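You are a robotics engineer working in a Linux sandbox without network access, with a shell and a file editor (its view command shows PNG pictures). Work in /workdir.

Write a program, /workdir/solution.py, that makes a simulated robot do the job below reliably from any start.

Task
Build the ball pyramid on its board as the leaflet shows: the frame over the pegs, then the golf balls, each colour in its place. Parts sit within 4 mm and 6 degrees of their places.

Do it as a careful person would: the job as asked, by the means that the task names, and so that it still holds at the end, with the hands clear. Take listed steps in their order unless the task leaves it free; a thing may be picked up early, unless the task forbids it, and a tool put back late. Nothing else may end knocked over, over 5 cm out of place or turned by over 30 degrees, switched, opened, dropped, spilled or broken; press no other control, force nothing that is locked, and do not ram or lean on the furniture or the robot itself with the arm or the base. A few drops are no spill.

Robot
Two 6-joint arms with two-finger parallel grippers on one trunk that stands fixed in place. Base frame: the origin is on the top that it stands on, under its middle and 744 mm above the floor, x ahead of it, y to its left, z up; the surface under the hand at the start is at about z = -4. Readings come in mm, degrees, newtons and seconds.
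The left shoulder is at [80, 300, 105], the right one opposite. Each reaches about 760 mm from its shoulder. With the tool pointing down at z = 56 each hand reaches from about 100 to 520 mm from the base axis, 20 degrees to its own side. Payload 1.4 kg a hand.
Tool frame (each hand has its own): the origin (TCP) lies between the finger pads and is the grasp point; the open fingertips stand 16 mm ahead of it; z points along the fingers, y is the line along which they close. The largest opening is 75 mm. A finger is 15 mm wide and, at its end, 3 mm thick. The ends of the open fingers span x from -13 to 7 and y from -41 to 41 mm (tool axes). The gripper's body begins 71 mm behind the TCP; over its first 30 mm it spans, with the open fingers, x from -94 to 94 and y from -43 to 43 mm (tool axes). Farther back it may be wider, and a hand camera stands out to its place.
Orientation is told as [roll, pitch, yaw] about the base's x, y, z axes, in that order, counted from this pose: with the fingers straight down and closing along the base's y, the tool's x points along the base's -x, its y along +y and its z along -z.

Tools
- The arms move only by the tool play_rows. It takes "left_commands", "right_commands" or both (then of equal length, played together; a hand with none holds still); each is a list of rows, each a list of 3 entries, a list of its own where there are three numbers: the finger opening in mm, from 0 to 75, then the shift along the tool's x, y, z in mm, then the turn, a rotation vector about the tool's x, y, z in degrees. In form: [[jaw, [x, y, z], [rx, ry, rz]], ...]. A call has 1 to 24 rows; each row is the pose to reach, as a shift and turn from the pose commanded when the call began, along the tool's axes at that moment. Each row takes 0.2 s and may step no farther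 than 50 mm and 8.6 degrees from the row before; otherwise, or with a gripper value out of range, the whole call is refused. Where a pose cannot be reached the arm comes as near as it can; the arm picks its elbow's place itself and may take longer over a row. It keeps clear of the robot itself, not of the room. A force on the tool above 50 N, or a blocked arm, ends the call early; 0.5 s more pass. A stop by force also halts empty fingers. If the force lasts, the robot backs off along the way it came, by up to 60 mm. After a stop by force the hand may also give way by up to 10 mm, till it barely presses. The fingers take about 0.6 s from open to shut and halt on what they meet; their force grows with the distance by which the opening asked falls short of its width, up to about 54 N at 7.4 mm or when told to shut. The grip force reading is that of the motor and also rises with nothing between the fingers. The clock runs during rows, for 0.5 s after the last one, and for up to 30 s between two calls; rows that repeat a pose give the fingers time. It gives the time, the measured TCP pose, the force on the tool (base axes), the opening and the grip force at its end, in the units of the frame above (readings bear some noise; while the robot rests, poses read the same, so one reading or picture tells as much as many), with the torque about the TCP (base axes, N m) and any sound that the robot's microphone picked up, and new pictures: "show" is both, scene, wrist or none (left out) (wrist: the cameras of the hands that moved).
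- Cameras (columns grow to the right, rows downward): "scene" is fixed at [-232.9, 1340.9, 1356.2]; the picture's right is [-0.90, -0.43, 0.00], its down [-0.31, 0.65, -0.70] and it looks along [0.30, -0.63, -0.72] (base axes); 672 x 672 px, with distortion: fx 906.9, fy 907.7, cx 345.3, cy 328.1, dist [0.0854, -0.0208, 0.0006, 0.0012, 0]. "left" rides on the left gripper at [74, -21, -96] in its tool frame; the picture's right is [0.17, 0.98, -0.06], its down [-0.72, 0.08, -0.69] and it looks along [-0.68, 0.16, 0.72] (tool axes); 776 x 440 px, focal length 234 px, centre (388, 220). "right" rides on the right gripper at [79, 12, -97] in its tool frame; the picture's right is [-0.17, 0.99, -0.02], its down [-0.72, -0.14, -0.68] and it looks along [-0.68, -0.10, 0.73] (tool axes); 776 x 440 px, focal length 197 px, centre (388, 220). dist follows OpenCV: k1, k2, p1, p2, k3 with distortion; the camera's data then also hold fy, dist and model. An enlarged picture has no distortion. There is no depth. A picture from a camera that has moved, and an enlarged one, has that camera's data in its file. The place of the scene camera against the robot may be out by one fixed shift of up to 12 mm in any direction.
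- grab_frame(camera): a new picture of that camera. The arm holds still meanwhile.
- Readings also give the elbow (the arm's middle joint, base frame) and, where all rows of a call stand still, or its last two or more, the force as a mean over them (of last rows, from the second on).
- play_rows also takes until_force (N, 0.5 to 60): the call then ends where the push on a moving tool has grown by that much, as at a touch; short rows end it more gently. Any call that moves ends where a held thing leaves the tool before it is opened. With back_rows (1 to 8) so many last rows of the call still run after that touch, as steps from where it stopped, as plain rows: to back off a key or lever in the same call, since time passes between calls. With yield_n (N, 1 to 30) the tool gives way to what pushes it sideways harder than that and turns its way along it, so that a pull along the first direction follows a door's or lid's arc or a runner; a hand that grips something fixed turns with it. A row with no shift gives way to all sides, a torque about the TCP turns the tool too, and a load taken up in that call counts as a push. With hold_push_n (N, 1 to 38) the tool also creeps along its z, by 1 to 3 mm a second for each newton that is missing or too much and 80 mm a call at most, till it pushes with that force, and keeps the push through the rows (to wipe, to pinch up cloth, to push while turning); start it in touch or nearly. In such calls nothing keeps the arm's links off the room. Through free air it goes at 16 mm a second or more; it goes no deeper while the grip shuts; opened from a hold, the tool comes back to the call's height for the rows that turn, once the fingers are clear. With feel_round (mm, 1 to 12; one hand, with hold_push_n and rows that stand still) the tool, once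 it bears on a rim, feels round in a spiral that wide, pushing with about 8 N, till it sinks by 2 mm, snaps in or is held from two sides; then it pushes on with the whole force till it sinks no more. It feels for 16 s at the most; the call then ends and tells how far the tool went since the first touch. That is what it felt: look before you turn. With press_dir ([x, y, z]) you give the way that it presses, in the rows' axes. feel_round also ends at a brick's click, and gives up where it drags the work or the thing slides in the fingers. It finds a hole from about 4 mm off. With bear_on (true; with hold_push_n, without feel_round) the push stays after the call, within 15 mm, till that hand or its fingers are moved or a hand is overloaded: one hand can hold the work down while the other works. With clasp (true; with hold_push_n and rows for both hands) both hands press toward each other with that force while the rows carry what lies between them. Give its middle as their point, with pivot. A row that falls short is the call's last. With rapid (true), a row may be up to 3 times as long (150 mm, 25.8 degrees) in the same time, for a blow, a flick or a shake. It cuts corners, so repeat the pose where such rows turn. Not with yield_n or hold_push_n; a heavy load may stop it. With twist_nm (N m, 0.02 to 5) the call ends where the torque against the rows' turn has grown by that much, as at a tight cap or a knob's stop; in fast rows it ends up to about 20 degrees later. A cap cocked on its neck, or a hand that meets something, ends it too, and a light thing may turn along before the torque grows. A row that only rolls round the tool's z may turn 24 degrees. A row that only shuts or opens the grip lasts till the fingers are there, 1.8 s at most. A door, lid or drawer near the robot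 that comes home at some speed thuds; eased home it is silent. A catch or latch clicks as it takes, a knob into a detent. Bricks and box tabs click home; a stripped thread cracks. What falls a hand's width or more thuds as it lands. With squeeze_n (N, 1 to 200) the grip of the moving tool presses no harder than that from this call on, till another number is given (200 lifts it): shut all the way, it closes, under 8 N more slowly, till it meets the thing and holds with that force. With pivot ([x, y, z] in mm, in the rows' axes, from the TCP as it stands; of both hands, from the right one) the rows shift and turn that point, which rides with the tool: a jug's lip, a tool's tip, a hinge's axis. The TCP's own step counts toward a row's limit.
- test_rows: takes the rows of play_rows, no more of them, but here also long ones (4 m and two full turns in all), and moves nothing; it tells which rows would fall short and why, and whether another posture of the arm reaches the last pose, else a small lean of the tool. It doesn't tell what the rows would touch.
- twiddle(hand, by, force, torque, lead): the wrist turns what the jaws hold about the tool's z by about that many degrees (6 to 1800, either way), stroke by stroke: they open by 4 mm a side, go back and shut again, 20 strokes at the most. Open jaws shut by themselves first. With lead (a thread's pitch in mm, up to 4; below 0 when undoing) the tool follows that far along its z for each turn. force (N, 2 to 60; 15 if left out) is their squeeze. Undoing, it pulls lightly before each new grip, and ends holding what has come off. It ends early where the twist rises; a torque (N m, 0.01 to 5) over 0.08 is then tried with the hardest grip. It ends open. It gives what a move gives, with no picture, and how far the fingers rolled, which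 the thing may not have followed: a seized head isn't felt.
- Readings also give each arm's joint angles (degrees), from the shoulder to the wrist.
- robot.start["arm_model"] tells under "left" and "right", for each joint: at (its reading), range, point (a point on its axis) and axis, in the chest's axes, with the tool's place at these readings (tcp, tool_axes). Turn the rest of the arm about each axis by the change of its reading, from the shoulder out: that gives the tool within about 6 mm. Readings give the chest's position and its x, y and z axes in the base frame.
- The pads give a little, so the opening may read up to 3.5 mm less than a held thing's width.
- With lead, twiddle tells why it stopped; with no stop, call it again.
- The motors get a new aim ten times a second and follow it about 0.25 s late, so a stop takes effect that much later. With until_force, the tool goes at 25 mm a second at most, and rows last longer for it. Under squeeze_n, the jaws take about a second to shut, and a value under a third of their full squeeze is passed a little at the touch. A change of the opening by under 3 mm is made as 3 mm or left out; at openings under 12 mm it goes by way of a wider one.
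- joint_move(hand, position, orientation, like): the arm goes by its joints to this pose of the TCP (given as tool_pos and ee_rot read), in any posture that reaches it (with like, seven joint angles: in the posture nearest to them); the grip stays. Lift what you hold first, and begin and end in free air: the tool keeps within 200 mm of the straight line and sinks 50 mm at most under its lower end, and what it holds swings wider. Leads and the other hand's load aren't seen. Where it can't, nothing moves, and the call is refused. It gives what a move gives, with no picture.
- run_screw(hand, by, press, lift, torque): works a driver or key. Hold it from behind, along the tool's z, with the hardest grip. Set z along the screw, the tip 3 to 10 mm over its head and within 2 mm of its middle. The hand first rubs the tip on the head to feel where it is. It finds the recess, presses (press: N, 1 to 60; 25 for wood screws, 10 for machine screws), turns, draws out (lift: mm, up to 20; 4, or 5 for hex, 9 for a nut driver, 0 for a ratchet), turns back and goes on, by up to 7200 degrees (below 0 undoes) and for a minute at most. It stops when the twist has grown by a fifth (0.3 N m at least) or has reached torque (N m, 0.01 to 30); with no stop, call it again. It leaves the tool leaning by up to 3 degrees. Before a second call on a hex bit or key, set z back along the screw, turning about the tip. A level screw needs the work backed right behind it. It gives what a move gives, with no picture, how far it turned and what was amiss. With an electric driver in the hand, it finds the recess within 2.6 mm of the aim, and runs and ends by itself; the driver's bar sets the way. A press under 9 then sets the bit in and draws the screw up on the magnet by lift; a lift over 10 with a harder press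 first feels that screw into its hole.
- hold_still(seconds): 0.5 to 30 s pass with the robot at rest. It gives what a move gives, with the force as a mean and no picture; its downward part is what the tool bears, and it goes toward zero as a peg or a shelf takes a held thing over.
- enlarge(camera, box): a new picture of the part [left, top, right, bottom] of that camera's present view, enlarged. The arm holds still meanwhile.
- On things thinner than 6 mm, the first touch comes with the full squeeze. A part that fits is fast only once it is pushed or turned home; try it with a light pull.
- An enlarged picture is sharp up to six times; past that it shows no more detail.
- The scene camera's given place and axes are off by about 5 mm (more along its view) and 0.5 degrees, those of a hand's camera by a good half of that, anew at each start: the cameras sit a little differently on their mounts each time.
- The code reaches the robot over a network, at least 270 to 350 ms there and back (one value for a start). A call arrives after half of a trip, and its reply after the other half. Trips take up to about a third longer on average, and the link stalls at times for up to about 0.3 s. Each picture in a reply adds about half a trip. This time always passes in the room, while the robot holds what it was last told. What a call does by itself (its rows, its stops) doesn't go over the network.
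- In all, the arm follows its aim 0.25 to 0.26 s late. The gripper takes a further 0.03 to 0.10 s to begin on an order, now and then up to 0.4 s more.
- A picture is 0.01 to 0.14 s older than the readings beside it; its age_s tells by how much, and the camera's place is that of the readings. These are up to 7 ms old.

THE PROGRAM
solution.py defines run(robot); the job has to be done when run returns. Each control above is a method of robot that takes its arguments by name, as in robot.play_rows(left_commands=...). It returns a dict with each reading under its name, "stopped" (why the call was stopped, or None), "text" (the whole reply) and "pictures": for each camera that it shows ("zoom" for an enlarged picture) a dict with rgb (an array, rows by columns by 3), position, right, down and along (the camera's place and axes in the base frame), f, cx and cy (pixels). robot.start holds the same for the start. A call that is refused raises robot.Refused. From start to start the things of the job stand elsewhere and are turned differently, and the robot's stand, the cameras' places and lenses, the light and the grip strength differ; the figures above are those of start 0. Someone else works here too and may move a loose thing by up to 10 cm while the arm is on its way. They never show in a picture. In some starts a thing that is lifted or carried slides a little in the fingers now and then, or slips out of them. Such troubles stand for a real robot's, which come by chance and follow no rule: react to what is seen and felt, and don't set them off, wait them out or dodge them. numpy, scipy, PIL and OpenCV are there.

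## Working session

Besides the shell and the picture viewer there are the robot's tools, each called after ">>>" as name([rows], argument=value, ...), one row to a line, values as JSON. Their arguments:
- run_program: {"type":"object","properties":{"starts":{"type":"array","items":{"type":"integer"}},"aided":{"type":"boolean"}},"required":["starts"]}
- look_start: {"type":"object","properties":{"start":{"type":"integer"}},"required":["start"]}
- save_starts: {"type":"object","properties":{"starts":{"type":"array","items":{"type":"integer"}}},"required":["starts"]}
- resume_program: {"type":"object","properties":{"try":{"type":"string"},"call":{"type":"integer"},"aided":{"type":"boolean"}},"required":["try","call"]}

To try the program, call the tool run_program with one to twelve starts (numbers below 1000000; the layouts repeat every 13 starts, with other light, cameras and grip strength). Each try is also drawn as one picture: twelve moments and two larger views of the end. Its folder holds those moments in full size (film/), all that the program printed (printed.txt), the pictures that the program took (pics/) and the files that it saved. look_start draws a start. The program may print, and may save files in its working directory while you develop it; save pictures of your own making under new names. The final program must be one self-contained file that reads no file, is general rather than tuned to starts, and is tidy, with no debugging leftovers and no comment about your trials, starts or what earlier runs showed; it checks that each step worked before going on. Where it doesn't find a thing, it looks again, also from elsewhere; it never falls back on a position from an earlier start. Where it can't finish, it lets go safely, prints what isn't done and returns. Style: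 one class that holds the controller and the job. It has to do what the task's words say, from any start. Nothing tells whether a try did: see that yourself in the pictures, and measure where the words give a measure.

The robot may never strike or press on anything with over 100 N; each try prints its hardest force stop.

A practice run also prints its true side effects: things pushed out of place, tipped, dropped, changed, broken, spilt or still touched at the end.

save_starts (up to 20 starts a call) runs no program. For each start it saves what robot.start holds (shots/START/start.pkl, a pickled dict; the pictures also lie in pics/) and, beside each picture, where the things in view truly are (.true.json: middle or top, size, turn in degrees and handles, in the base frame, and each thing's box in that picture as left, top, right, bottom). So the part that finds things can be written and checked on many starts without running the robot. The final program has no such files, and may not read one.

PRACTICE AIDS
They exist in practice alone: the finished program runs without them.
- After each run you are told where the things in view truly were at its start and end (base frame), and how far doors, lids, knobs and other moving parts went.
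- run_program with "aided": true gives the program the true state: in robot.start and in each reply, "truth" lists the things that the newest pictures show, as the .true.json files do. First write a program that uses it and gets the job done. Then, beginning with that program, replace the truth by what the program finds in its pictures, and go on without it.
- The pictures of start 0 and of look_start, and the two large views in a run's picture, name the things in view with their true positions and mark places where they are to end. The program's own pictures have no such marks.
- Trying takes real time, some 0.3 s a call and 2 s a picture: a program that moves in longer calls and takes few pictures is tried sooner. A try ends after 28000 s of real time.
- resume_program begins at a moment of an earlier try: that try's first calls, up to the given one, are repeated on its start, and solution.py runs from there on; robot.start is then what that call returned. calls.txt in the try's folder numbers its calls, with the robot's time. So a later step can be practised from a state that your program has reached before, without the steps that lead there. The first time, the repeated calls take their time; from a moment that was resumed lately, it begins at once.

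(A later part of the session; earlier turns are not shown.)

```bash
cd /workdir && cat src/20_pictures.py src/30_moving.py
```

```text
# ---------------------------------------------------------------- pictures

def pixels(view, local):
    """Where points given in the camera's frame lie in the picture."""
    return np.clip(view.middle + view.f * local[..., :2] / np.maximum(local[..., 2:], 5), -9e3, 9e3)


def project(view, points):
    return pixels(view, apply(inv(view.pose), points))


def sample(image, at):
    flat = np.float32(at).reshape(-1, 2)
    rows = np.pad(flat, ((0, 64 - len(flat) % 64), (0, 0))).reshape(-1, 64, 2)
    values = cv2.remap(image, rows, None, cv2.INTER_LINEAR).reshape(-1, *image.shape[2:])
    return values[:len(flat)].reshape(np.shape(at)[:-1] + image.shape[2:])


def parallax(rail, view):
    """The least angle by which a rail moves in a view as it rises by half its height.

    It counts for less where a part of the rail is out of the picture.
    """
    points = core(rail)[0]
    sights = points[[0, -1]] - view.pose[:3, 3]
    upright = abs(unit(np.cross(*sights))[2])
    shown = sample(view.open, project(view, points)).mean()
    return shown * np.degrees(RAIL_HIGH / 2 * upright / norm(sights, axis=1).max())


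def shows_ends(view, rail):
    return sample(view.open, project(view, core(rail)[0][[0, -1]])).all()


def make_shot(picture, arm):
    """A hand camera's picture, with the state of the arm that took it."""
    camera = shift(*picture["position"])
    left, _, right = np.linalg.svd(np.c_[picture["right"], picture["down"], picture["along"]])
    camera[:3, :3] = left @ right
    return Record(rgb=picture["rgb"], f=picture["f"], hand=arm.hand, q=arm.q, width=arm.width,
                  middle=np.array([picture["cx"], picture["cy"]]) - 0.5,
                  mount=inv(forward(arm.hand, arm.q)) @ camera)


def make_view(shot, faults):
    """A shot ready for use: its colours balanced on the table's and the gripper masked."""
    view = Record(**vars(shot), shot=shot, pose=true_camera(shot, faults))
    rgb = cv2.GaussianBlur(np.float32(shot.rgb), (0, 0), 0.7)
    view.lab = cv2.cvtColor(rgb / 255, cv2.COLOR_RGB2Lab)
    gripper = np.zeros(rgb.shape[:2], np.uint8)
    for hull in gripper_hulls(shot.width):
        seen = np.int32(pixels(view, apply(inv(shot.mount @ untwist(faults[9:15])), hull)))
        cv2.fillConvexPoly(gripper, cv2.convexHull(seen), 1)
    view.open = np.pad(1 - np.float32(cv2.dilate(gripper, np.ones((7, 7))))[2:-2, 2:-2], 2)

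    ground = corners(range(50, 600, 10), range(-600, 600, 10), (TABLE_GUESS,))
    shades = sample(rgb * view.open[..., None], project(view, ground))
    greens = shades[shades[:, 1] > np.maximum(shades[:, 0], 1.08 * shades[:, ::2].mean(1))]
    green = np.median(np.vstack([greens, 110 * TABLE_TINT]), axis=0)
    gain = (TABLE_TINT * green[1] / green) ** 0.6 / green[1]
    view.hsv = cv2.cvtColor(rgb * np.float32(gain), cv2.COLOR_RGB2HSV)
    view.hsv[..., 0] = (view.hsv[..., 0] + 60) % 360 - 60
    return view


def coloured(view, colour):
    """1 where the picture has this colour, else 0."""
    mask = view.open * (cv2.inRange(view.hsv, *np.float64(COLOURS[colour])) > 0)
    return mask if colour == "table" else mask * (1 - coloured(view, "table"))


def edge_offsets(view, at, normals, reach):
    """Offset of the likeliest edge along each normal in pixels, and how distinct it is (0 to 1)."""
    steps = np.arange(-reach - 1.5, reach + 1.6, 0.5)
    lines = at[:, None] + steps[:, None] * normals[:, None]
    aside = (normals @ [[0, 1], [-1, 0]])[:, None]
    left, mid, right = (sample(view.lab, lines + side * aside) for side in (-1, 0, 1))
    profile = (left + mid + right) / 3
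    across = norm(profile[:, 4:] - profile[:, :-4], axis=2)
    before, here, after = across[:, :-2], across[:, 1:-1], across[:, 2:]
    peak = (here >= before) & (here > after) & (here > 1.5 * norm(right - left, axis=2)[:, 3:-3])
    peak &= sample(view.open, lines[:, 3:-3]) > 0.99
    distinct = peak * here ** 2 / (here ** 2 + 16)
    steps = steps[3:-3]
    best = np.arange(len(at)), (distinct * np.exp(-(steps / reach) ** 2)).argmax(1)
    fine = 0.25 * (after - before)[best] / np.maximum((2 * here - before - after)[best], 1e-3)
    return steps[best[1]] + np.clip(fine, -0.25, 0.25), distinct[best]


def fit_edges(view, edges, pose, spread, reach):
    """Move a pose until its edges (in its own frame) lie on those of the picture.

    spread is how far each part of the pose may be off, reach the search width in pixels.
    Returns the pose, its covariance, its support (the share of the edges that the picture bears
    out, in the direction where that is least) and that share over all directions.
    """
    points, directions = edges[:, :3], edges[:, 3:]
    prior = np.diag(np.asarray(spread, float) ** -2)
    change = np.eye(4)
    for width in np.r_[np.geomspace(reach, 2.5, 9), 2.5, 2]:
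        seen = inv(view.pose) @ pose @ change
        local = apply(seen, points)
        at = pixels(view, local)
        normals = unit(pixels(view, apply(seen, points + directions)) - at) @ [[0, 1], [-1, 0]]
        offsets, distinct = edge_offsets(view, at, normals, width)
        depth = np.maximum(local[:, 2:], 5)
        pull = np.c_[normals, -(normals * local[:, :2] / depth).sum(1)] * view.f / depth
        pull = pull @ seen[:3, :3]
        jacobian = np.c_[np.radians(np.cross(points, pull)), pull]
        step, drift = np.zeros(6), prior @ twist(change)
        for slack in (width, width / 2, width / 4):
            weights = distinct / (1 + ((offsets - jacobian @ step) / slack) ** 2) * 2 / width
            information = jacobian.T @ (weights[:, None] * jacobian) + prior
            step = np.linalg.solve(information, jacobian.T @ (weights * offsets) - drift)
        change = change @ untwist(step)
    borne = (abs(offsets - jacobian @ step) < 1.2) & (distinct > 0.25)
    shares = (normals @ circle(24)[:12, :2].T) ** 2 + 0.02
    return pose @ change, inv(information), (borne @ shares / shares.sum(0)).min(), borne.mean()


def grid_at(z):
    return np.dstack([GRID, np.broadcast_to(z, GRID.shape[:2])])


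def on_grid(chart, points):
    """What a chart over the grid holds under these points."""
    cells = np.int32(np.rint((points[..., :2] - GRID[0, 0]) / CELL))
    return chart[tuple(np.clip(cells[..., ::-1], 0, np.subtract(chart.shape, 1)).T)]


def from_above(view, z, *images):
    """The part of the grid that a view covers at this height, and images laid onto it."""
    at = project(view, grid_at(z))
    near = norm(GRID - view.pose[:2, 3], axis=2) < min(480, 2 * view.pose[2, 3])
    covered = near & (sample(view.open, at) > 0.99)
    return [np.float32(covered)] + [(sample(image, at).T * covered.T).T for image in images]


def ball_seeds(view, colour, heights, radius):
    """Places on the grid where a ball of this colour would explain a spot in the picture."""
    mask = cv2.morphologyEx(coloured(view, colour), cv2.MORPH_CLOSE, np.ones((3, 3)))
    cells = np.nonzero(from_above(view, heights, cv2.blur(mask, (9, 9)))[1] > 0.5)
    middles = grid_at(heights)[cells]
    rim = radius * spokes(middles - view.pose[:3, 3], 16)
    inner, outer = (project(view, middles[:, None] + part * rim) for part in (0.8, 1.2))
    contrast = ((sample(view.lab, inner) - sample(view.lab, outer)) ** 2).sum(2)
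    core = sample(mask, project(view, middles[:, None] + 0.6 * rim)).mean(1)
    score = core * (contrast / (contrast + 100)).mean(1)
    seeds = []
    while len(seeds) < 12 and score.max(initial=0) > 0.35:
        seeds.append(middles[score.argmax()])
        score[norm(middles - seeds[-1], axis=1) < 1.2 * radius] = 0
    return seeds


def edge_field(covered, lab):
    """Edge strength and doubled edge angle as a vector, so that light or dark doesn't matter."""
    gx, gy = (cv2.Sobel(lab, cv2.CV_32F, *axis) / 4 for axis in ((1, 0), (0, 1)))
    xx, yy, xy = (gx * gx).sum(2), (gy * gy).sum(2), (gx * gy).sum(2)
    weight = cv2.erode(covered, np.ones((3, 3))) / (xx + yy + 40)
    return cv2.GaussianBlur(np.dstack([(yy - xx) * weight, -2 * xy * weight]), (0, 0), 0.7)


def edge_pattern(pose, edges):
    x, y = edges[:, 3], edges[:, 4]
    return pose, edges[:, :2], np.c_[x * x - y * y, 2 * x * y] / len(edges)


def patch_pattern(pose, inside, outside):
    """A pattern that wants a mask set at the points inside and clear at those outside."""
    values = np.repeat([1 / len(inside), -1 / len(outside)], [len(inside), len(outside)])
    return pose, apply(pose, np.vstack([inside, outside]))[:, :2], values[:, None]


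def best_matches(field, patterns, count):
    """The best places of patterns on a field over the grid, as (score, pose).

    A pattern is a pose, points round it in the plane, and the field's values wanted there.
    """
    left, top, wide, high = cv2.boundingRect(np.uint8(field.any(axis=2)))
    if not wide:
        return []
    margin = 8 + int(max(abs(points).max() for _, points, _ in patterns) / CELL)
    field = np.pad(field[top:top + high, left:left + wide], ((margin,) * 2, (margin,) * 2, (0, 0)))
    planes = cv2.split(np.float32(field))
    found = []
    for pose, points, values in patterns:
        score = np.zeros((high, wide), np.float32)
        for (x, y), wanted in zip(np.int32(np.rint(points / CELL)) + margin, values):
            for plane, weight in zip(planes, wanted):
                if weight:
                    cv2.scaleAdd(plane[y:y + high, x:x + wide], weight, score, score)
        for _ in range(3):
            _, best, _, (x, y) = cv2.minMaxLoc(score)
            found.append((best, shift(*GRID[top + y, left + x], 0) @ pose))
            cv2.circle(score, (x, y), 8, -1.0, -1)
    kept = []
    for score, pose in sorted(found, key=lambda match: -match[0]):
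        if len(kept) < count and all(norm(twist(inv(other) @ pose)) > 15 for _, other in kept):
            kept.append((score, pose))
    return kept


class PyramidBuilder:
    """Controls both arms and builds the pyramid."""

    def __init__(self, robot):
        self.robot = robot
        self.arms = {hand: Record(hand=hand, q=MID_REACH, faults=FAULT_MEAN, held=None)
                     for hand in SIDE}
        self.take_readings(robot.start)
        for hand, arm in self.arms.items():
            arm.aim, arm.jaw = arm.q, arm.width
            arm.lens = make_view(make_shot(robot.start["pictures"][hand], arm), arm.faults)
        self.scale, self.table = 1.0, TABLE_GUESS
        self.board = self.leaflet = None
        self.loose, self.sightings, self.mishaps = [], [], []
        self.random, self.offsets = np.random.default_rng(0), itertools.cycle(SURVEY_OFFSETS)
        self.bare, self.top = np.zeros((2, *GRID.shape[:2]), bool)
        self.steps = [Record(kind=kind, seat=seat, done=False) for kind, seat in leaflet_steps()]

    # ------------------------------------------------------------ moving

    def take_readings(self, reply):
        for hand, arm in self.arms.items():
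            tool = shift(*reply[f"{hand}_tool_pos"])
            tool[:3, :3] = Rotation.from_euler("xyz", reply[f"{hand}_ee_rot"], True).as_matrix()
            motors = inverse(hand, tool @ TOOL_DOWN)
            arm.q = np.clip(arm.q, motors - BACKLASH, motors + BACKLASH)
            arm.width = reply[f"{hand}_width"]

    def tool(self, arm, q=None):
        """Where the tool truly is, now or at these joint readings."""
        return true_tool(arm.hand, arm.faults, arm.q if q is None else q)

    def posture(self, arm, tool):
        """The joint readings at which the tool truly has this pose."""
        q = inverse(arm.hand, inv(foot_error(arm.hand, arm.faults)) @ tool)
        return q - joint_error(arm.faults, q - joint_error(arm.faults, q))

    def send(self, arm, postures, **options):
        """Play these postures as the rows of one call."""
        origin = inv(forward(arm.hand, arm.aim))
        steps = [twist(origin @ forward(arm.hand, q)).tolist() for q in postures]
        rows = [[float(np.clip(arm.jaw, 0, 75)), step[3:], step[:3]] for step in steps]
        try:
            reply = self.robot.play_rows(**{f"{arm.hand}_commands": rows}, **options)
        except self.robot.Refused:
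            note('  REFUSED', traceback.format_exc()[-200:])  #DEV
            return Record(arrived=False, pictures={})
        self.take_readings(reply)
        arrived = not reply["stopped"] and "out of reach" not in reply["text"]
        arm.aim = postures[-1] if arrived else arm.q
        note('  STOPPED', reply["stopped"], reply["text"][:300]) if not arrived else None  #DEV
        return Record(arrived=arrived, pictures=reply["pictures"])

    def move(self, arm, postures, pace=1.0):
        """Go through these postures, easing in and out.  False if the arm fell short."""
        knots = np.vstack([arm.aim, np.clip(postures, JOINT_LOW - 1, JOINT_HIGH + 1)])
        fine = np.vstack([np.linspace(a, b, 2 + int(abs(b - a).max()))
                          for a, b in zip(knots, knots[1:])])
        poses = [forward(arm.hand, q) for q in fine]
        steps = np.array([twist(inv(a) @ b) for a, b in zip(poses, poses[1:])]).reshape(-1, 2, 3)
        rows = np.r_[0, np.cumsum((norm(steps, axis=2) / [7.5, 42]).max(1) / pace + 1e-6)]
        calls = int(np.ceil(rows[-1] / 22))
        count = int(np.ceil(rows[-1] / calls)) + 2
        speeds = np.minimum(3, np.minimum(1 + np.arange(count), count - np.arange(count)))
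        for call in range(calls):
            at = (call + np.cumsum(speeds) / speeds.sum()) * rows[-1] / calls
            stretch = np.transpose([np.interp(at, rows, joint) for joint in fine.T])
            if not self.send(arm, stretch).arrived:
                return False
        return True

    def glide(self, arm, tool, within):
        """Go slowly and straight to a tool pose, making up for the lag that friction leaves.

        Returns how far from it the TCP ends.  It doesn't press on where it is held up.
        """
        for kept in (0.3, 0.3, 0.8):
            line = [self.posture(arm, between(self.tool(arm), tool, n / 4)) for n in (1, 2, 3, 4)]
            lag = kept * np.clip(arm.aim - arm.q, -1.5, 1.5)
            lag += FRICTION * np.tanh((line[-1] - arm.q) / 0.3)
            if not self.move(arm, line + lag, pace=0.3):
                return np.inf
            off, askew = (self.tool(arm) - tool)[:3, 3], twist(self.tool(arm) @ inv(tool))[2]
            note('   glide', off, round(askew, 2), 'F', LOG.last[arm.hand + '_force'])  #DEV
            if norm([*off[:2], off[2] / 2, 2 * askew]) < within or off[2] > 6:
                break
        return norm(off)

    def set_jaw(self, arm, jaw):
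        arm.jaw = jaw
        self.send(arm, [arm.aim] * 3)
```

```bash
cd /workdir && cat src/40_seeing.py
```

```text
    # ------------------------------------------------------------ what is where

    def thing(self, kind, pose):
        return Record(kind=kind, scale=self.scale, pose=pose)

    def seated(self, step):
        """The part of a step as it lies in its place."""
        seat = shift(*(self.scale - 1) * step.seat[:3, 3]) @ step.seat
        return Record(kind=step.kind, scale=self.scale, pose=self.board.pose @ seat, step=step)

    def pyramid(self):
        return [self.board] + [self.seated(step) for step in self.steps if step.done]

    def pyramid_at(self, pose):
        return [moved(thing, pose @ inv(self.board.pose) @ thing.pose) for thing in self.pyramid()]

    def scene(self):
        return [thing for thing in self.pyramid() + [self.leaflet] + self.loose if thing]

    def carried(self, arm, q=None):
        return [moved(arm.held, self.tool(arm, q) @ arm.held.pose)] if arm.held else []

    def partner(self, arm):
        return without(self.arms.values(), arm)[0]

    def robot_solids(self, arm):
        other = self.partner(arm)
        return mast_solids() + arm_solids(other.hand, other.q)

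    # ------------------------------------------------------------ seeing

    def shoot(self, arm):
        shot = make_shot(self.send(arm, [arm.aim], show="wrist").pictures[arm.hand], arm)
        shot.robot = self.robot_solids(arm) + thinned(arm_solids(arm.hand, arm.q)[1:3], 18)
        shot.load = self.carried(arm)
        return shot

    def look(self, arm):
        return make_view(self.shoot(arm), arm.faults)

    def views(self, shots):
        return (make_view(shot, self.arms[shot.hand].faults) for shot in shots)

    def in_sight(self, view, points, things):
        """Which points the view shows, past the robot, its load and these things."""
        shown = sample(view.open, project(view, points)) > 0.99
        if shown.any():
            screens = view.robot + solids_of(things + view.load)
            shown[shown] = ~hidden(view.pose[:3, 3], points[shown], screens)
        return shown

    def shades(self, view, thing, colour, others):
        """For each point of a thing's face that the view shows, whether it has this colour."""
        points = face(thing, view.pose[:3, 3])
        points = points[self.in_sight(view, points, others)]
        return sample(coloured(view, colour), project(view, points))

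    def fit(self, view, group, others, spread, *reaches):
        """Fit a rigid group of things to a view.  The result stands for the first of them."""
        fit = moved(group[0], group[0].pose)
        fit.shot, fit.range = view.shot, apart(view.pose, fit.pose)[1]
        spread = np.take(spread, (0, 2, 1, 3, 5, 4)) if rolled(fit) % 180 else spread
        for reach in reaches:
            pose = fit.pose
            parts = [moved(thing, pose @ inv(group[0].pose) @ thing.pose) for thing in group]
            edges = np.vstack([outline(part, view.pose[:3, 3]) for part in parts])
            edges = edges[self.in_sight(view, edges[:, :3], parts + others)]
            fit.shown, fit.support, fit.overall = len(edges), 0.0, 0.0
            if fit.shown < 12:
                break
            edges = np.c_[apply(inv(pose), edges[:, :3]), edges[:, 3:] @ pose[:3, :3]]
            fit.pose, fit.doubt, fit.support, fit.overall = fit_edges(
                view, edges, pose, spread, reach)
        return fit

    def fit_board(self, view, pose):
        """The board, with what is on it, fitted from a rough pose; None if it isn't there."""
        fit = self.fit(view, self.pyramid_at(pose), [], (5, 5, 5, 30, 30, 30), 8, 4)
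        return fit if fit.support > 0.8 and fit.shown > 200 else None

    def search_board(self, view):
        """The best fit of the board anywhere in a view, or None."""
        eye, top = view.pose[:3, 3], self.table + self.scale * BOARD_HIGH
        patterns = []
        for size, yaw in itertools.product((0.94, 1, 1.06), range(0, 360, 5)):
            pose = shift(0, 0, top) @ turn(0, 0, yaw)
            edges = outline(Record(kind="board", scale=size * self.scale, pose=pose), eye)
            patterns.append(edge_pattern(pose, edges[edges[:, 2] > top - 1][::3]))
        matches = best_matches(edge_field(*from_above(view, top, view.lab)), patterns, 5)
        fits = filter(None, (self.fit_board(view, pose) for _, pose in matches))
        return max(fits, key=lambda fit: fit.support, default=None)

    def search_leaflet(self, view):
        """Fits of the leaning leaflet, which is found by its lower edge on the table."""
        inside = corners((10, 30), range(-180, 181, 20), (0,))
        outside = np.vstack([inside[:19] * -1, corners((3, 8), (-245, -230, 230, 245), (0,))])
        patterns = [patch_pattern(shift(0, 0, self.table) @ turn(0, 0, yaw), inside, outside)
                    for yaw in range(-60, 61, 3)]
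        bright = np.maximum(coloured(view, "white"), coloured(view, "light"))
        paper = from_above(view, self.table, bright - coloured(view, "table"))[1]
        eye, fits = view.pose[:3, 3], []
        for (_, pose), scale, aside in itertools.product(
                best_matches(paper[..., None], patterns, 3), (0.94, 1, 1.06), (-15, 15)):
            pose = pose @ shift(0, aside, 0) @ turn(0, -SHEET_SLOPE, 0)
            fit = self.fit(view, [Record(kind="leaflet", scale=scale, pose=pose)], [],
                           (2, 2, 2, 25, 25, 25), 16, 5)
            if fit.support > 0.85:
                stretch = (self.table - eye[2]) / (fit.pose[2, 3] - eye[2])
                fit.pose[:3, 3] = eye + stretch * (fit.pose[:3, 3] - eye)
                fit.scale *= stretch
                fits.append(fit)
        return fits

    def ball_heights(self):
        """The height of a ball's middle where it rests on each cell of the grid."""
        radius, top = self.scale * BALL, self.board.pose[2, 3]
        on_board = distance(grid_at(top - 5), solids_of([self.board])[:1]) < 0
        heights = radius + np.where(on_board, top - 3, self.table + 2)
        for ball in self.pyramid():
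            if ball.kind in BALL_COLOURS:
                rise = 4 * radius ** 2 - ((GRID - ball.pose[:2, 3]) ** 2).sum(2)
                heights = np.maximum(heights, (rise > 0) * (ball.pose[2, 3] + np.sqrt(abs(rise))))
        return heights

    def rail_seeds(self, view, kind, mask, raised=0):
        """Rough guesses at the rails that a mask shows, were they this high above the table."""
        half, top = RAIL_HOLE[kind] + 10, self.table + raised + self.scale * RAIL_HIGH
        inside = corners(np.linspace(3 - half, half - 3, 13), (-6, 6), (0,))
        outside = np.vstack([inside * [1, 3, 1], corners((-half - 5, half + 5), (-5, 0, 5), (0,))])
        level = shift(0, 0, top - self.scale * RAIL_HIGH / 2)
        patterns = [patch_pattern(level @ turn(0, 0, yaw), self.scale * inside,
                                  self.scale * outside) for yaw in range(0, 180, 3)]
        field = cv2.blur(from_above(view, top, mask)[1] * self.top, (3, 3))[..., None]
        return [self.thing(kind, pose)
                for score, pose in best_matches(field, patterns, 5) if score > 0.35]

    def stray_seeds(self, view, kind):
        """Rough fits of unlisted rails that may lie on any face, raised or aslant."""
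        eye, (_, saturation, brightness) = view.pose[:3, 3], cv2.split(view.hsv)
        unlike_board = 2.6 - (5 * saturation if kind == "light" else 1.7 * brightness)
        mask = coloured(view, kind) * np.clip(unlike_board, 0, 1.6)
        for rail in self.scene():
            if rail.kind == kind:
                known = cv2.convexHull(np.int32(project(view, outline(rail, eye)[:, :3])))
                cv2.fillConvexPoly(mask, known, 0)
        fits = []
        for seed in sum((self.rail_seeds(view, kind, mask, up) for up in (0, 20, 40)), []):
            middle, along = seed.pose[:3, 3], seed.pose[:3, 0]
            for slant, roll in corners((0, 0.15, -0.15, 0.3, -0.3), ROLLS):
                pose = lying(middle, along + slant * unit(eye - middle)) @ turn(roll, 0, 0)
                if norm(eye - middle) < 440 and core(moved(seed, pose))[0][:, 2].min() > self.table:
                    fits.append(self.fit(view, [moved(seed, pose)], [], ASLANT, 10, 3))
        whole = [fit for fit in fits if shows_ends(view, fit)]
        return sorted(whole, key=lambda fit: -fit.overall * min(fit.shown, 150))[:4]

    def flat(self, rail, eye):
        """A rail put flat on the table, where it shows in the same place to the eye."""
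        rail = moved(rail, squared(rail, slope=0))
        return moved(rail, slid(rail.pose, eye, self.table + extent(rail, 2) / 2))

    def raised(self, thing):
        return thing.pose[2, 3] - extent(thing, 2) / 2 > self.table + 3

    def variants(self, view, thing):
        """A thing as it is listed; a rail that shows whole also on its other faces and flat."""
        if thing.kind in BALL_COLOURS or not shows_ends(view, thing):
            return [thing]
        rails = [moved(thing, thing.pose @ shift(along, 0, 0) @ turn(roll, 0, 0))
                 for along, roll in corners((0, 7, -7), ROLLS)]
        flat = [self.flat(rail, view.pose[:3, 3]) for rail in rails]
        return flat + rails if self.raised(thing) else flat

    def beside(self, thing):
        """The things of the scene, but for what lies in this one's place."""
        return [other for other in self.scene()
                if other.kind in ("board", "leaflet") or overlap(thing, other) < 0.4]

    def confirm(self, view, guess):
        """A ball or a rail fitted from a rough pose; None if the view doesn't bear it out."""
        others, stray = self.beside(guess), rolled(guess) or self.raised(guess)
        if guess.kind in BALL_COLOURS:
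            spread, least = (0.05, 0.05, 3, 8, 8, 3), (20, 0.7, 0.82)
        else:
            spread = ASLANT if self.raised(guess) else (0.05, 0.05, 3, 8, 8, 0.5)
            least = (90, 0.62, 0.79) if stray else (60, 0.5, 0.74)
        fit = self.fit(view, [guess], others, spread, 6, 3)
        if np.less((fit.shown, fit.support, fit.overall), least).any():
            return None
        shades = self.shades(view, fit, fit.kind, others)
        lowest = self.table + extent(fit, 2) / 2 - 1
        fit.pose = slid(fit.pose, view.pose[:3, 3], max(fit.pose[2, 3], lowest))
        fit.merit = fit.overall + fit.support / 3 - (12 / fit.shown if stray else 0)
        return fit if shades.sum() > 0.5 * max(len(shades), 15) and fit.doubt[3, 3] < 16 else None

    def map_table(self, view):
        """Note where the bare table shows, and where its top ends."""
        self.bare |= from_above(view, self.table, coloured(view, "table"))[1] > 0.5
        patches = cv2.morphologyEx(np.uint8(self.bare), cv2.MORPH_OPEN, np.ones((7, 7)))
        borders = cv2.findContours(patches, cv2.RETR_EXTERNAL, cv2.CHAIN_APPROX_SIMPLE)[0]
        if borders:
            least = max(map(cv2.contourArea, borders)) / 10
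            cells = np.vstack([border for border in borders if cv2.contourArea(border) > least])
            self.top = cv2.fillConvexPoly(0 * patches, cv2.convexHull(cells), 1)

    def missing(self):
        """The kinds of which fewer are listed as loose than are still needed."""
        needed = collections.Counter(step.kind for step in self.steps if not step.done)
        return needed - collections.Counter(thing.kind for thing in self.loose)

    def observe(self, view):
        """Bring the table's map and the loose things up to date with a view."""
        self.map_table(view)
        self.loose = [thing for thing in self.loose if self.shades(
            view, thing, "table", without(self.scene(), thing)).sum() < 25]
        for thing in sorted(self.loose, key=lambda thing: -thing.pose[2, 3]):
            if apart(view.pose, thing.pose)[1] < max(thing.range, NEAR):
                self.consider(view, self.variants(view, thing), thing)
        seeds, heights = [], self.ball_heights()
        for kind in BALL_COLOURS:
            seeds += [self.thing(kind, shift(*middle))
                      for middle in ball_seeds(view, kind, heights, self.scale * BALL)]
        for kind in sorted({step.kind for step in self.steps if not step.done} & set(RAIL_HOLE)):
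            seeds += self.rail_seeds(view, kind, coloured(view, kind))
        for seed in seeds:
            if not any(overlap(seed, thing) > 0.4 and getattr(thing, "shot", view.shot) is view.shot
                       for thing in self.scene()):
                self.consider(view, [seed])

    def seek_strays(self, view):
        """Look in a view for missing rails, however they lie."""
        for kind in sorted(self.missing().keys() & RAIL_HOLE.keys()):
            self.consider(view, [variant for seed in self.stray_seeds(view, kind)
                                 for variant in self.variants(view, seed)])

    def consider(self, view, guesses, listed=None):
        """Enter the guess that a view bears out best, if it lies loose on the table."""
        fits = [self.confirm(view, guess)
                for guess in guesses if on_grid(self.top, guess.pose[:3, 3])]
        seen = max(filter(None, fits), key=lambda fit: fit.merit, default=None)
        if seen and not any(overlap(seen, part) > 0.4 for part in self.pyramid()):
            self.enter(seen, listed)

    def enter(self, seen, listed=None):
        """List a thing as loose, or renew its entry unless that was made from much nearer."""
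        same = [thing for thing in self.loose if thing is listed or overlap(seen, thing) > 0.4]
        if not same:
            self.loose.append(seen)
        elif seen.range < max(min(thing.range for thing in same), NEAR):
            entry, *doubles = sorted(same, key=lambda thing: thing is not listed)
            vars(entry).update(vars(seen))
            self.loose = functools.reduce(without, doubles, self.loose)

    # ------------------------------------------------------------ learning the scene

    def note_board(self, fit):
        """Keep a sighting of the board, free of scale, for the calibration."""
        seen = inv(true_camera(fit.shot, self.arms[fit.shot.hand].faults)) @ fit.pose
        seen[:3, 3] /= fit.scale
        doubt = fit.doubt + np.diag([0.13, 0.13, 0.1, 0.45, 0.45, 0.55]) ** 2
        self.sightings.append((fit.shot, seen, inv(np.linalg.cholesky(doubt))))

    def calibrate(self):
        """Solve for the arms' faults, the scale, the table's height and the board's place.

        Returns how badly each sighting fits, in standard deviations.
        """
        def adopt(x):
            for arm, part in zip(self.arms.values(), x[5:].reshape(2, -1)):
                arm.faults = FAULT_MEAN + FAULT_SPREAD * part
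            self.scale, self.table = 1 + 0.05 * x[3], TABLE_GUESS + 5 * x[4]
            top = self.table + self.scale * BOARD_HIGH
            pose = shift(*place[3:5] + 5 * x[:2], top) @ turn(0, 0, place[2] + x[2])
            self.board = self.thing("board", pose)
            errors = []
            for shot, seen, weigh in self.sightings:
                camera = true_camera(shot, self.arms[shot.hand].faults)
                board = camera @ shift(*(self.scale - 1) * seen[:3, 3]) @ seen
                errors.append(weigh @ twist(inv(pose) @ board))
            return np.array(errors)

        def misfit(x):
            errors = adopt(x)
            size = (errors ** 2).sum(1, keepdims=True) / 30 + 1e-9
            astray = [(self.tool(arm, MID_REACH) - forward(hand, MID_REACH))[:3, 3] / 3
                      for hand, arm in self.arms.items()]
            return np.r_[np.ravel(errors * np.sqrt(np.log1p(size) / size)), np.ravel(astray), x[3:]]

        place = twist(self.board.pose)
        best = least_squares(misfit, np.zeros(5 + 2 * len(FAULT_MEAN)), ftol=1e-4, max_nfev=40).x
        return np.sqrt((adopt(best) ** 2).mean(1))

    def lookouts(self, arm, pose):
        """Some clear postures from which a hand's camera sees a place as large as the board."""
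        marks = apply(pose, corners(range(-100, 101, 50), range(-110, 91, 50), (0,)))
        middle, solids = pose[:3, 3], self.obstacles(arm)
        lens, options = arm.lens, []
        for _ in range(20000):
            q = self.random.uniform([-120, -35, 45, -10, -40, -110], [120, 55, 150, 85, 40, 110])
            q[0] = self.bearing(arm, middle) + q[0] / 3
            lens.q = q
            lens.pose = true_camera(lens, arm.faults)
            sight = lens.pose[:3, 3] - middle
            if (norm(sight) < 380 and sight[2] > max(0.7 * norm(sight), 200)
                    and sample(lens.open, project(lens, marks)).mean() > 0.9
                    and self.clearance(arm, q, arm.jaw, solids) > 55):
                options.append(Record(**vars(lens)))
            if len(options) > 100:
                break
        return options

    def viewpoints(self, arm, pose, count):
        """Lookouts that are as unlike as can be."""
        options, chosen = [lookout.q for lookout in self.lookouts(arm, pose)], [arm.q]
        while options and len(chosen) <= count:
            gaps = norm((np.array(options)[:, None] - chosen) / [1, 1, 1, 1, 1, 2], axis=2)
            chosen.append(options[gaps.min(1).argmax()])
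        return sorted(chosen[1:], key=lambda q: abs(q[5] - arm.q[5]))

    def tour(self, arm, postures):
        """The views from those of these postures that the arm gets to."""
        return (self.look(arm) for q in postures if self.travel(arm, q, NARROW))

    def survey(self):
        """Shots of the table from above, all round both arms; from other places each time."""
        offset = next(self.offsets)
        return [self.shoot(arm) for arm in self.arms.values() for swing in SURVEY_SWINGS
                if self.travel(arm, MIRROR[arm.hand] * (SURVEY + (swing + offset) * SWING), NARROW)]

    def learn_scene(self):
        """Find the board, calibrate both arms on it and list the things on the table."""
        self.board, self.leaflet, self.sightings = None, None, []
        shots = self.survey()
        self.board = self.thing("board", np.eye(4))
        fits = list(filter(None, map(self.search_board, self.views(shots))))
        self.board = max(fits, key=lambda fit: (fit.support - 0.8) * fit.shown, default=None)
        if not fits:
            return False
        for fit in fits:
            if norm(apart(self.board.pose, fit.pose) * [5, 1]) < 90:
                self.note_board(fit)
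        self.calibrate()
        if not self.find_leaflet(shots):
            return False
        for arm in reversed(self.arms.values()):
            for view in self.tour(arm, self.viewpoints(arm, self.board.pose, 6)):
                shots.append(view.shot)
                fit = self.fit_board(view, self.board.pose) or self.search_board(view)
                if fit:
                    self.note_board(fit)
                    self.calibrate()
        misfits = self.calibrate()
        sound = [shot.hand for (shot, _, _), misfit in zip(self.sightings, misfits) if misfit < 3]
        if min(map(sound.count, SIDE)) < 5 or not self.find_leaflet(shots):
            return False
        for view in self.views(shots):
            self.map_table(view)
        for view in self.views(shots):
            self.observe(view)
        note('scene', ''.join(sorted(t.kind[0] for t in self.loose)), [rolled(t) for t in self.loose if t.kind in RAIL_HOLE], 'scale %.3f table %.1f' % (self.scale, self.table), misfits.max().round(1))  #DEV
        return True

    def find_leaflet(self, shots):
        fits = [fit for view in self.views(shots) for fit in self.search_leaflet(view)]
        self.leaflet = max(fits, key=lambda fit: fit.support * fit.shown, default=None)
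        return self.leaflet is not None
```

```bash
cd /workdir && cat src/50_planning.py
```

```text
    # ------------------------------------------------------------ planning

    def bearing(self, arm, point):
        x, y = point[:2] - SHOULDER[:2] * [1, SIDE[arm.hand]]
        return np.degrees(np.arctan2(y, x))

    def stretch(self, arm, thing):
        return norm(thing.pose[:2, 3] - SHOULDER[:2] * [1, SIDE[arm.hand]])

    def nearest_arm(self, thing):
        return min(self.arms.values(), key=lambda arm: self.stretch(arm, thing))

    def obstacles(self, arm, but=None):
        """What an arm has to keep clear of while the other one is parked."""
        other = self.partner(arm).hand
        return (solids_of(without(self.scene(), but)) + mast_solids()
                + arm_solids(other, MIRROR[other] * PARKED))

    def clearance(self, arm, q, jaw, solids):
        """The least room round a hand and its forearm, less a margin that grows from the tips.

        An arm that is nearly stretched out has no room either.
        """
        frames = arm_frames(arm.hand, q + joint_error(arm.faults, q))
        shoulder, elbow, wrist, palm, tool = foot_error(arm.hand, arm.faults) @ frames
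        camera = apply(arm.lens.mount, corners((-14, 14), (-14, 14), (-32, -4)))
        local = np.vstack([gripper_points(round(jaw)), camera, camera * [0.5, 1, 1] - [0, 0, 15]])
        hand, margin = apply(tool, local), 0.05 * (FINGERTIP - local[:, 2])
        links = np.vstack([np.linspace(elbow[:3, 3], wrist[:3, 3], 5),
                           apply(palm, [(0, 0, 0), (-60, 0, 0)])])
        gaps = distance(np.vstack([hand, links]), solids) - np.r_[margin, np.full(len(links), 50)]
        own = distance(apply(forward(arm.hand, q), local),
                       guard_solids() + arm_solids(arm.hand, q)[1:3]) - margin
        floor = np.r_[3 * (hand[:, 2] - self.table - margin), links[:, 2] - self.table - 50]
        bend = 5 * (FULL_STRETCH - norm((wrist - shoulder)[:3, 3]))
        return min(gaps.min(), own.min(), floor.min(), bend)

    def route(self, arm, goal):
        """Postures that lead to the goal, drawn up and in as far as it takes to pass clear."""
        def room(q):
            gaps = [distance(points, solids).min() - radius
                    for points, radius in map(core, self.carried(arm, q))]
            return min(gaps + [self.clearance(arm, q, max(arm.jaw, arm.width), solids)])

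        def drawn_in(q, part):
            return q + part * (PARKED - q) * [0, 1, 1, 1, 1, 0]

        solids, ends = self.obstacles(arm), (arm.aim, goal)
        known = [(self.tool(arm, q)[:3, 3], room(q)) for q in ends]
        routes = []
        for parts in sorted(itertools.product((0, 0.25, 0.55, 1), repeat=2), key=sum):
            knots = [ends[0], *map(drawn_in, ends, parts), goal]
            spare = np.inf
            for a, b in zip(knots, knots[1:]):
                for q in np.linspace(a, b, 2 + int(abs((b - a) / [1, 1, 1, 2, 2, 3]).max() / 5))[1:]:
                    here = self.tool(arm, q)[:3, 3]
                    need = min(30, *(had - 4 + 0.15 * norm(here - end) for end, had in known))
                    spare = min(spare, room(q) - need)
            routes.append((spare, knots[1:]))
            if spare >= 0:
                break
        spare, knots = max(routes, key=lambda route: route[0])
        return knots if spare > -20 else None

    def transfer(self, arm, goal):
        if norm(goal - arm.aim) < 0.01:
            return True
        knots = self.route(arm, goal)
        note('  NO ROUTE', arm.aim, goal) if not knots else None  #DEV
        return bool(knots) and self.move(arm, knots)

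    def park(self, arm):
        return self.transfer(arm, MIRROR[arm.hand] * PARKED)

    def travel(self, arm, goal, jaw=None):
        """Park the other arm, then take this one to a posture, and its empty fingers to jaw."""
        arm.jaw = arm.jaw if arm.held or jaw is None else jaw
        return self.park(self.partner(arm)) and self.transfer(arm, goal)

    def turnings(self, arm, thing):
        """The poses that look like a thing's own, with how awkward each is for the arm."""
        if thing.kind in RAIL_HOLE:
            return [(awkward, pose @ turn(0, 0, yaw))
                    for awkward, pose in enumerate([thing.pose, squared(thing)]) for yaw in (0, 180)]
        facing = shift(*thing.pose[:3, 3]) @ turn(0, 0, self.bearing(arm, thing.pose[:3, 3]))
        angles = corners((-35, -20, -8, 4, 15, 25, 35, 45, 53, 60), (-22, 0, 22),
                         np.arange(-112.5, 113, 7.5))
        return [(abs(lean - 15) / 15 + abs(aside) / 20 + abs(roll) / 90,
                 facing @ turn(0, -lean, 0) @ turn(aside, 0, 0) @ turn(0, 0, roll))
                for lean, aside, roll in angles]

    def grips(self, thing):
        """The poses in the tool's frame in which a thing may be held, with their drawbacks.

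        An upright rail is held deep and with one end under the camera; an overturned one by the
        upper half of its middle, so that it can be tipped.
        """
        if thing.kind in BALL_COLOURS:
            return [(0, shift(0, 0, 6) @ TOOL_DOWN)]
        roll, grips = rolled(thing), []
        tips, handiest = (1, 0) if roll else (3.5 - self.scale * RAIL_HIGH / 2, 28)
        for lean, along in corners((-25, -12, 0, 12, 25, 38), (-25, 0, 15, 28, 42)):
            up = tips + (gripper_points(0) @ turn(0, -lean, 0)[2, :3]).max()
            tool = shift(-along * self.scale, 0, up) @ turn(0, -lean, 0) @ TOOL_DOWN
            grips += [((abs(lean + 3) + abs(along - handiest)) / 12, inv(tool) @ turn(side, 0, 0))
                      for side in {roll, -roll % 360}]
        return sorted(grips, key=lambda grip: grip[0])

    def approach(self, arm, tool):
        """The postures from a tool pose straight up, then back along the fingers."""
        return [self.posture(arm, shift(0, 0, up) @ tool @ shift(0, 0, -back))
                for up, back in ((0, 0), (12, 0), (RISE, 0), (RISE + 5, 20), (RISE + 10, 40))]

    def reach(self, arm, thing, grip, solids, placing, former=None):
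        """The best way for an arm to take or leave a thing in its pose with this grip, or None.

        It keeps close to a former way, and shuns those that have failed.
        """
        width = extent(moved(thing, grip), 1)
        drops = (0, 2, 4, 7) if placing else (0,)
        jaws = ((0, width + 12), (0.5, width + 6)) if placing else ((0, width + 16), (3, width + 8))
        turnings = [(awkward, pose @ inv(grip)) for awkward, pose in self.turnings(arm, thing)]
        if former:
            turnings = [(apart(former.tool, tool)[0] / 4, tool) for _, tool in turnings]
        options = [(awkward + narrow + drop / 2, shift(0, 0, drop) @ tool, drop, jaw)
                   for awkward, tool in turnings for drop in drops for narrow, jaw in jaws]
        nearby = [part for part in solids if distance(thing.pose[:3, 3], [part]) < 90]
        best = Record(cost=np.inf)
        for cost, tool, drop, jaw in sorted(options, key=lambda option: option[0]):
            if cost >= best.cost:
                break
            if joint_room(self.posture(arm, tool)) < 1:
                continue
            hand = apply(tool, gripper_points(round(jaw)))
            cost += 4 * (not on_grid(self.bare, hand[hand[:, 2] < self.table + TRAY_HIGH]).all())
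            cost += sum(5 * np.exp(-norm(apart(failed, tool) / 30) ** 2) for failed in self.mishaps)
            room = distance(hand, nearby).min()
            if room < 0 or cost + ROOM - room >= best.cost:
                continue
            postures = self.approach(arm, tool)
            slack = min(map(joint_room, postures))
            points, radius = core(moved(thing, self.tool(arm, postures[3]) @ grip))
            room = min(ROOM, slack, distance(points, nearby).min() - radius)
            for q in postures:
                if room > 0 and cost + ROOM - room < best.cost:
                    room = min(room, self.clearance(arm, q, jaw, solids))
            if room > 0 and cost + ROOM - room < best.cost:
                best = Record(cost=cost + ROOM - room, tool=tool, drop=drop, jaw=jaw,
                              hover=postures[-1])
        return best if best.cost < np.inf else None

    def way(self, arm, thing, grip, former=None):
        """A way to take a thing or to leave the held one; failing that, one that may graze."""
        solids, placing = self.obstacles(arm, thing), arm.held is not None
        return (self.reach(arm, thing, grip, solids, placing, former)
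                or self.reach(arm, thing, grip, thinned(solids, 2), placing, former))

    def plan(self, thing, goals, limit):
        """The best arm and grip to carry a thing to one of the goals, or None within the limit."""
        best = Record(cost=limit)
        for arm in self.arms.values():
            solids = self.obstacles(arm, thing)
            within = [goal for goal in goals
                      if max(self.stretch(arm, thing), self.stretch(arm, goal)) < 730]
            for cost, grip in self.grips(thing):
                taking = within and cost < best.cost and self.reach(arm, thing, grip, solids, False)
                for goal in within if taking else ():
                    leaving = self.reach(arm, goal, grip, solids, True)
                    if leaving and cost + taking.cost + leaving.cost < best.cost:
                        best = Record(cost=cost + taking.cost + leaving.cost, arm=arm, grip=grip,
                                      thing=thing, goal=goal)
        return best if best.cost < limit else None

    def free_spots(self, thing, near, count):
        """A thing as it would be let go at bare places of the table, the nearest to a point first."""
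        room = CELL * cv2.distanceTransform(np.pad(np.uint8(self.bare), 1), cv2.DIST_L2, 3)
        middles = grid_at(self.table + extent(thing, 2) / 2)[::8, ::8].reshape(-1, 3)
        solids, spots = solids_of(without(self.scene(), thing)), []
        for middle in sorted(middles, key=lambda middle: norm(middle[:2] - near)):
            for yaw in (0, 30, -30, 60, -60, 90) if thing.kind in RAIL_HOLE else (0,):
                spot = moved(thing, shift(*middle) @ turn(0, 0, yaw))
                points, radius = core(spot)
                if (on_grid(room[1:-1, 1:-1], points).min() > radius + 20
                        and distance(points, solids + solids_of(spots)).min() > radius + 25):
                    spots.append(spot)
            if len(spots) >= count:
                break
        spots = [moved(spot, spot.pose @ turn(roll, 0, 0))
                 for spot in spots for roll in TIPPING[abs(rolled(thing))]]
        for spot in spots:
            spot.pose[2, 3] = self.table + extent(spot, 2) / 2
        return spots
```

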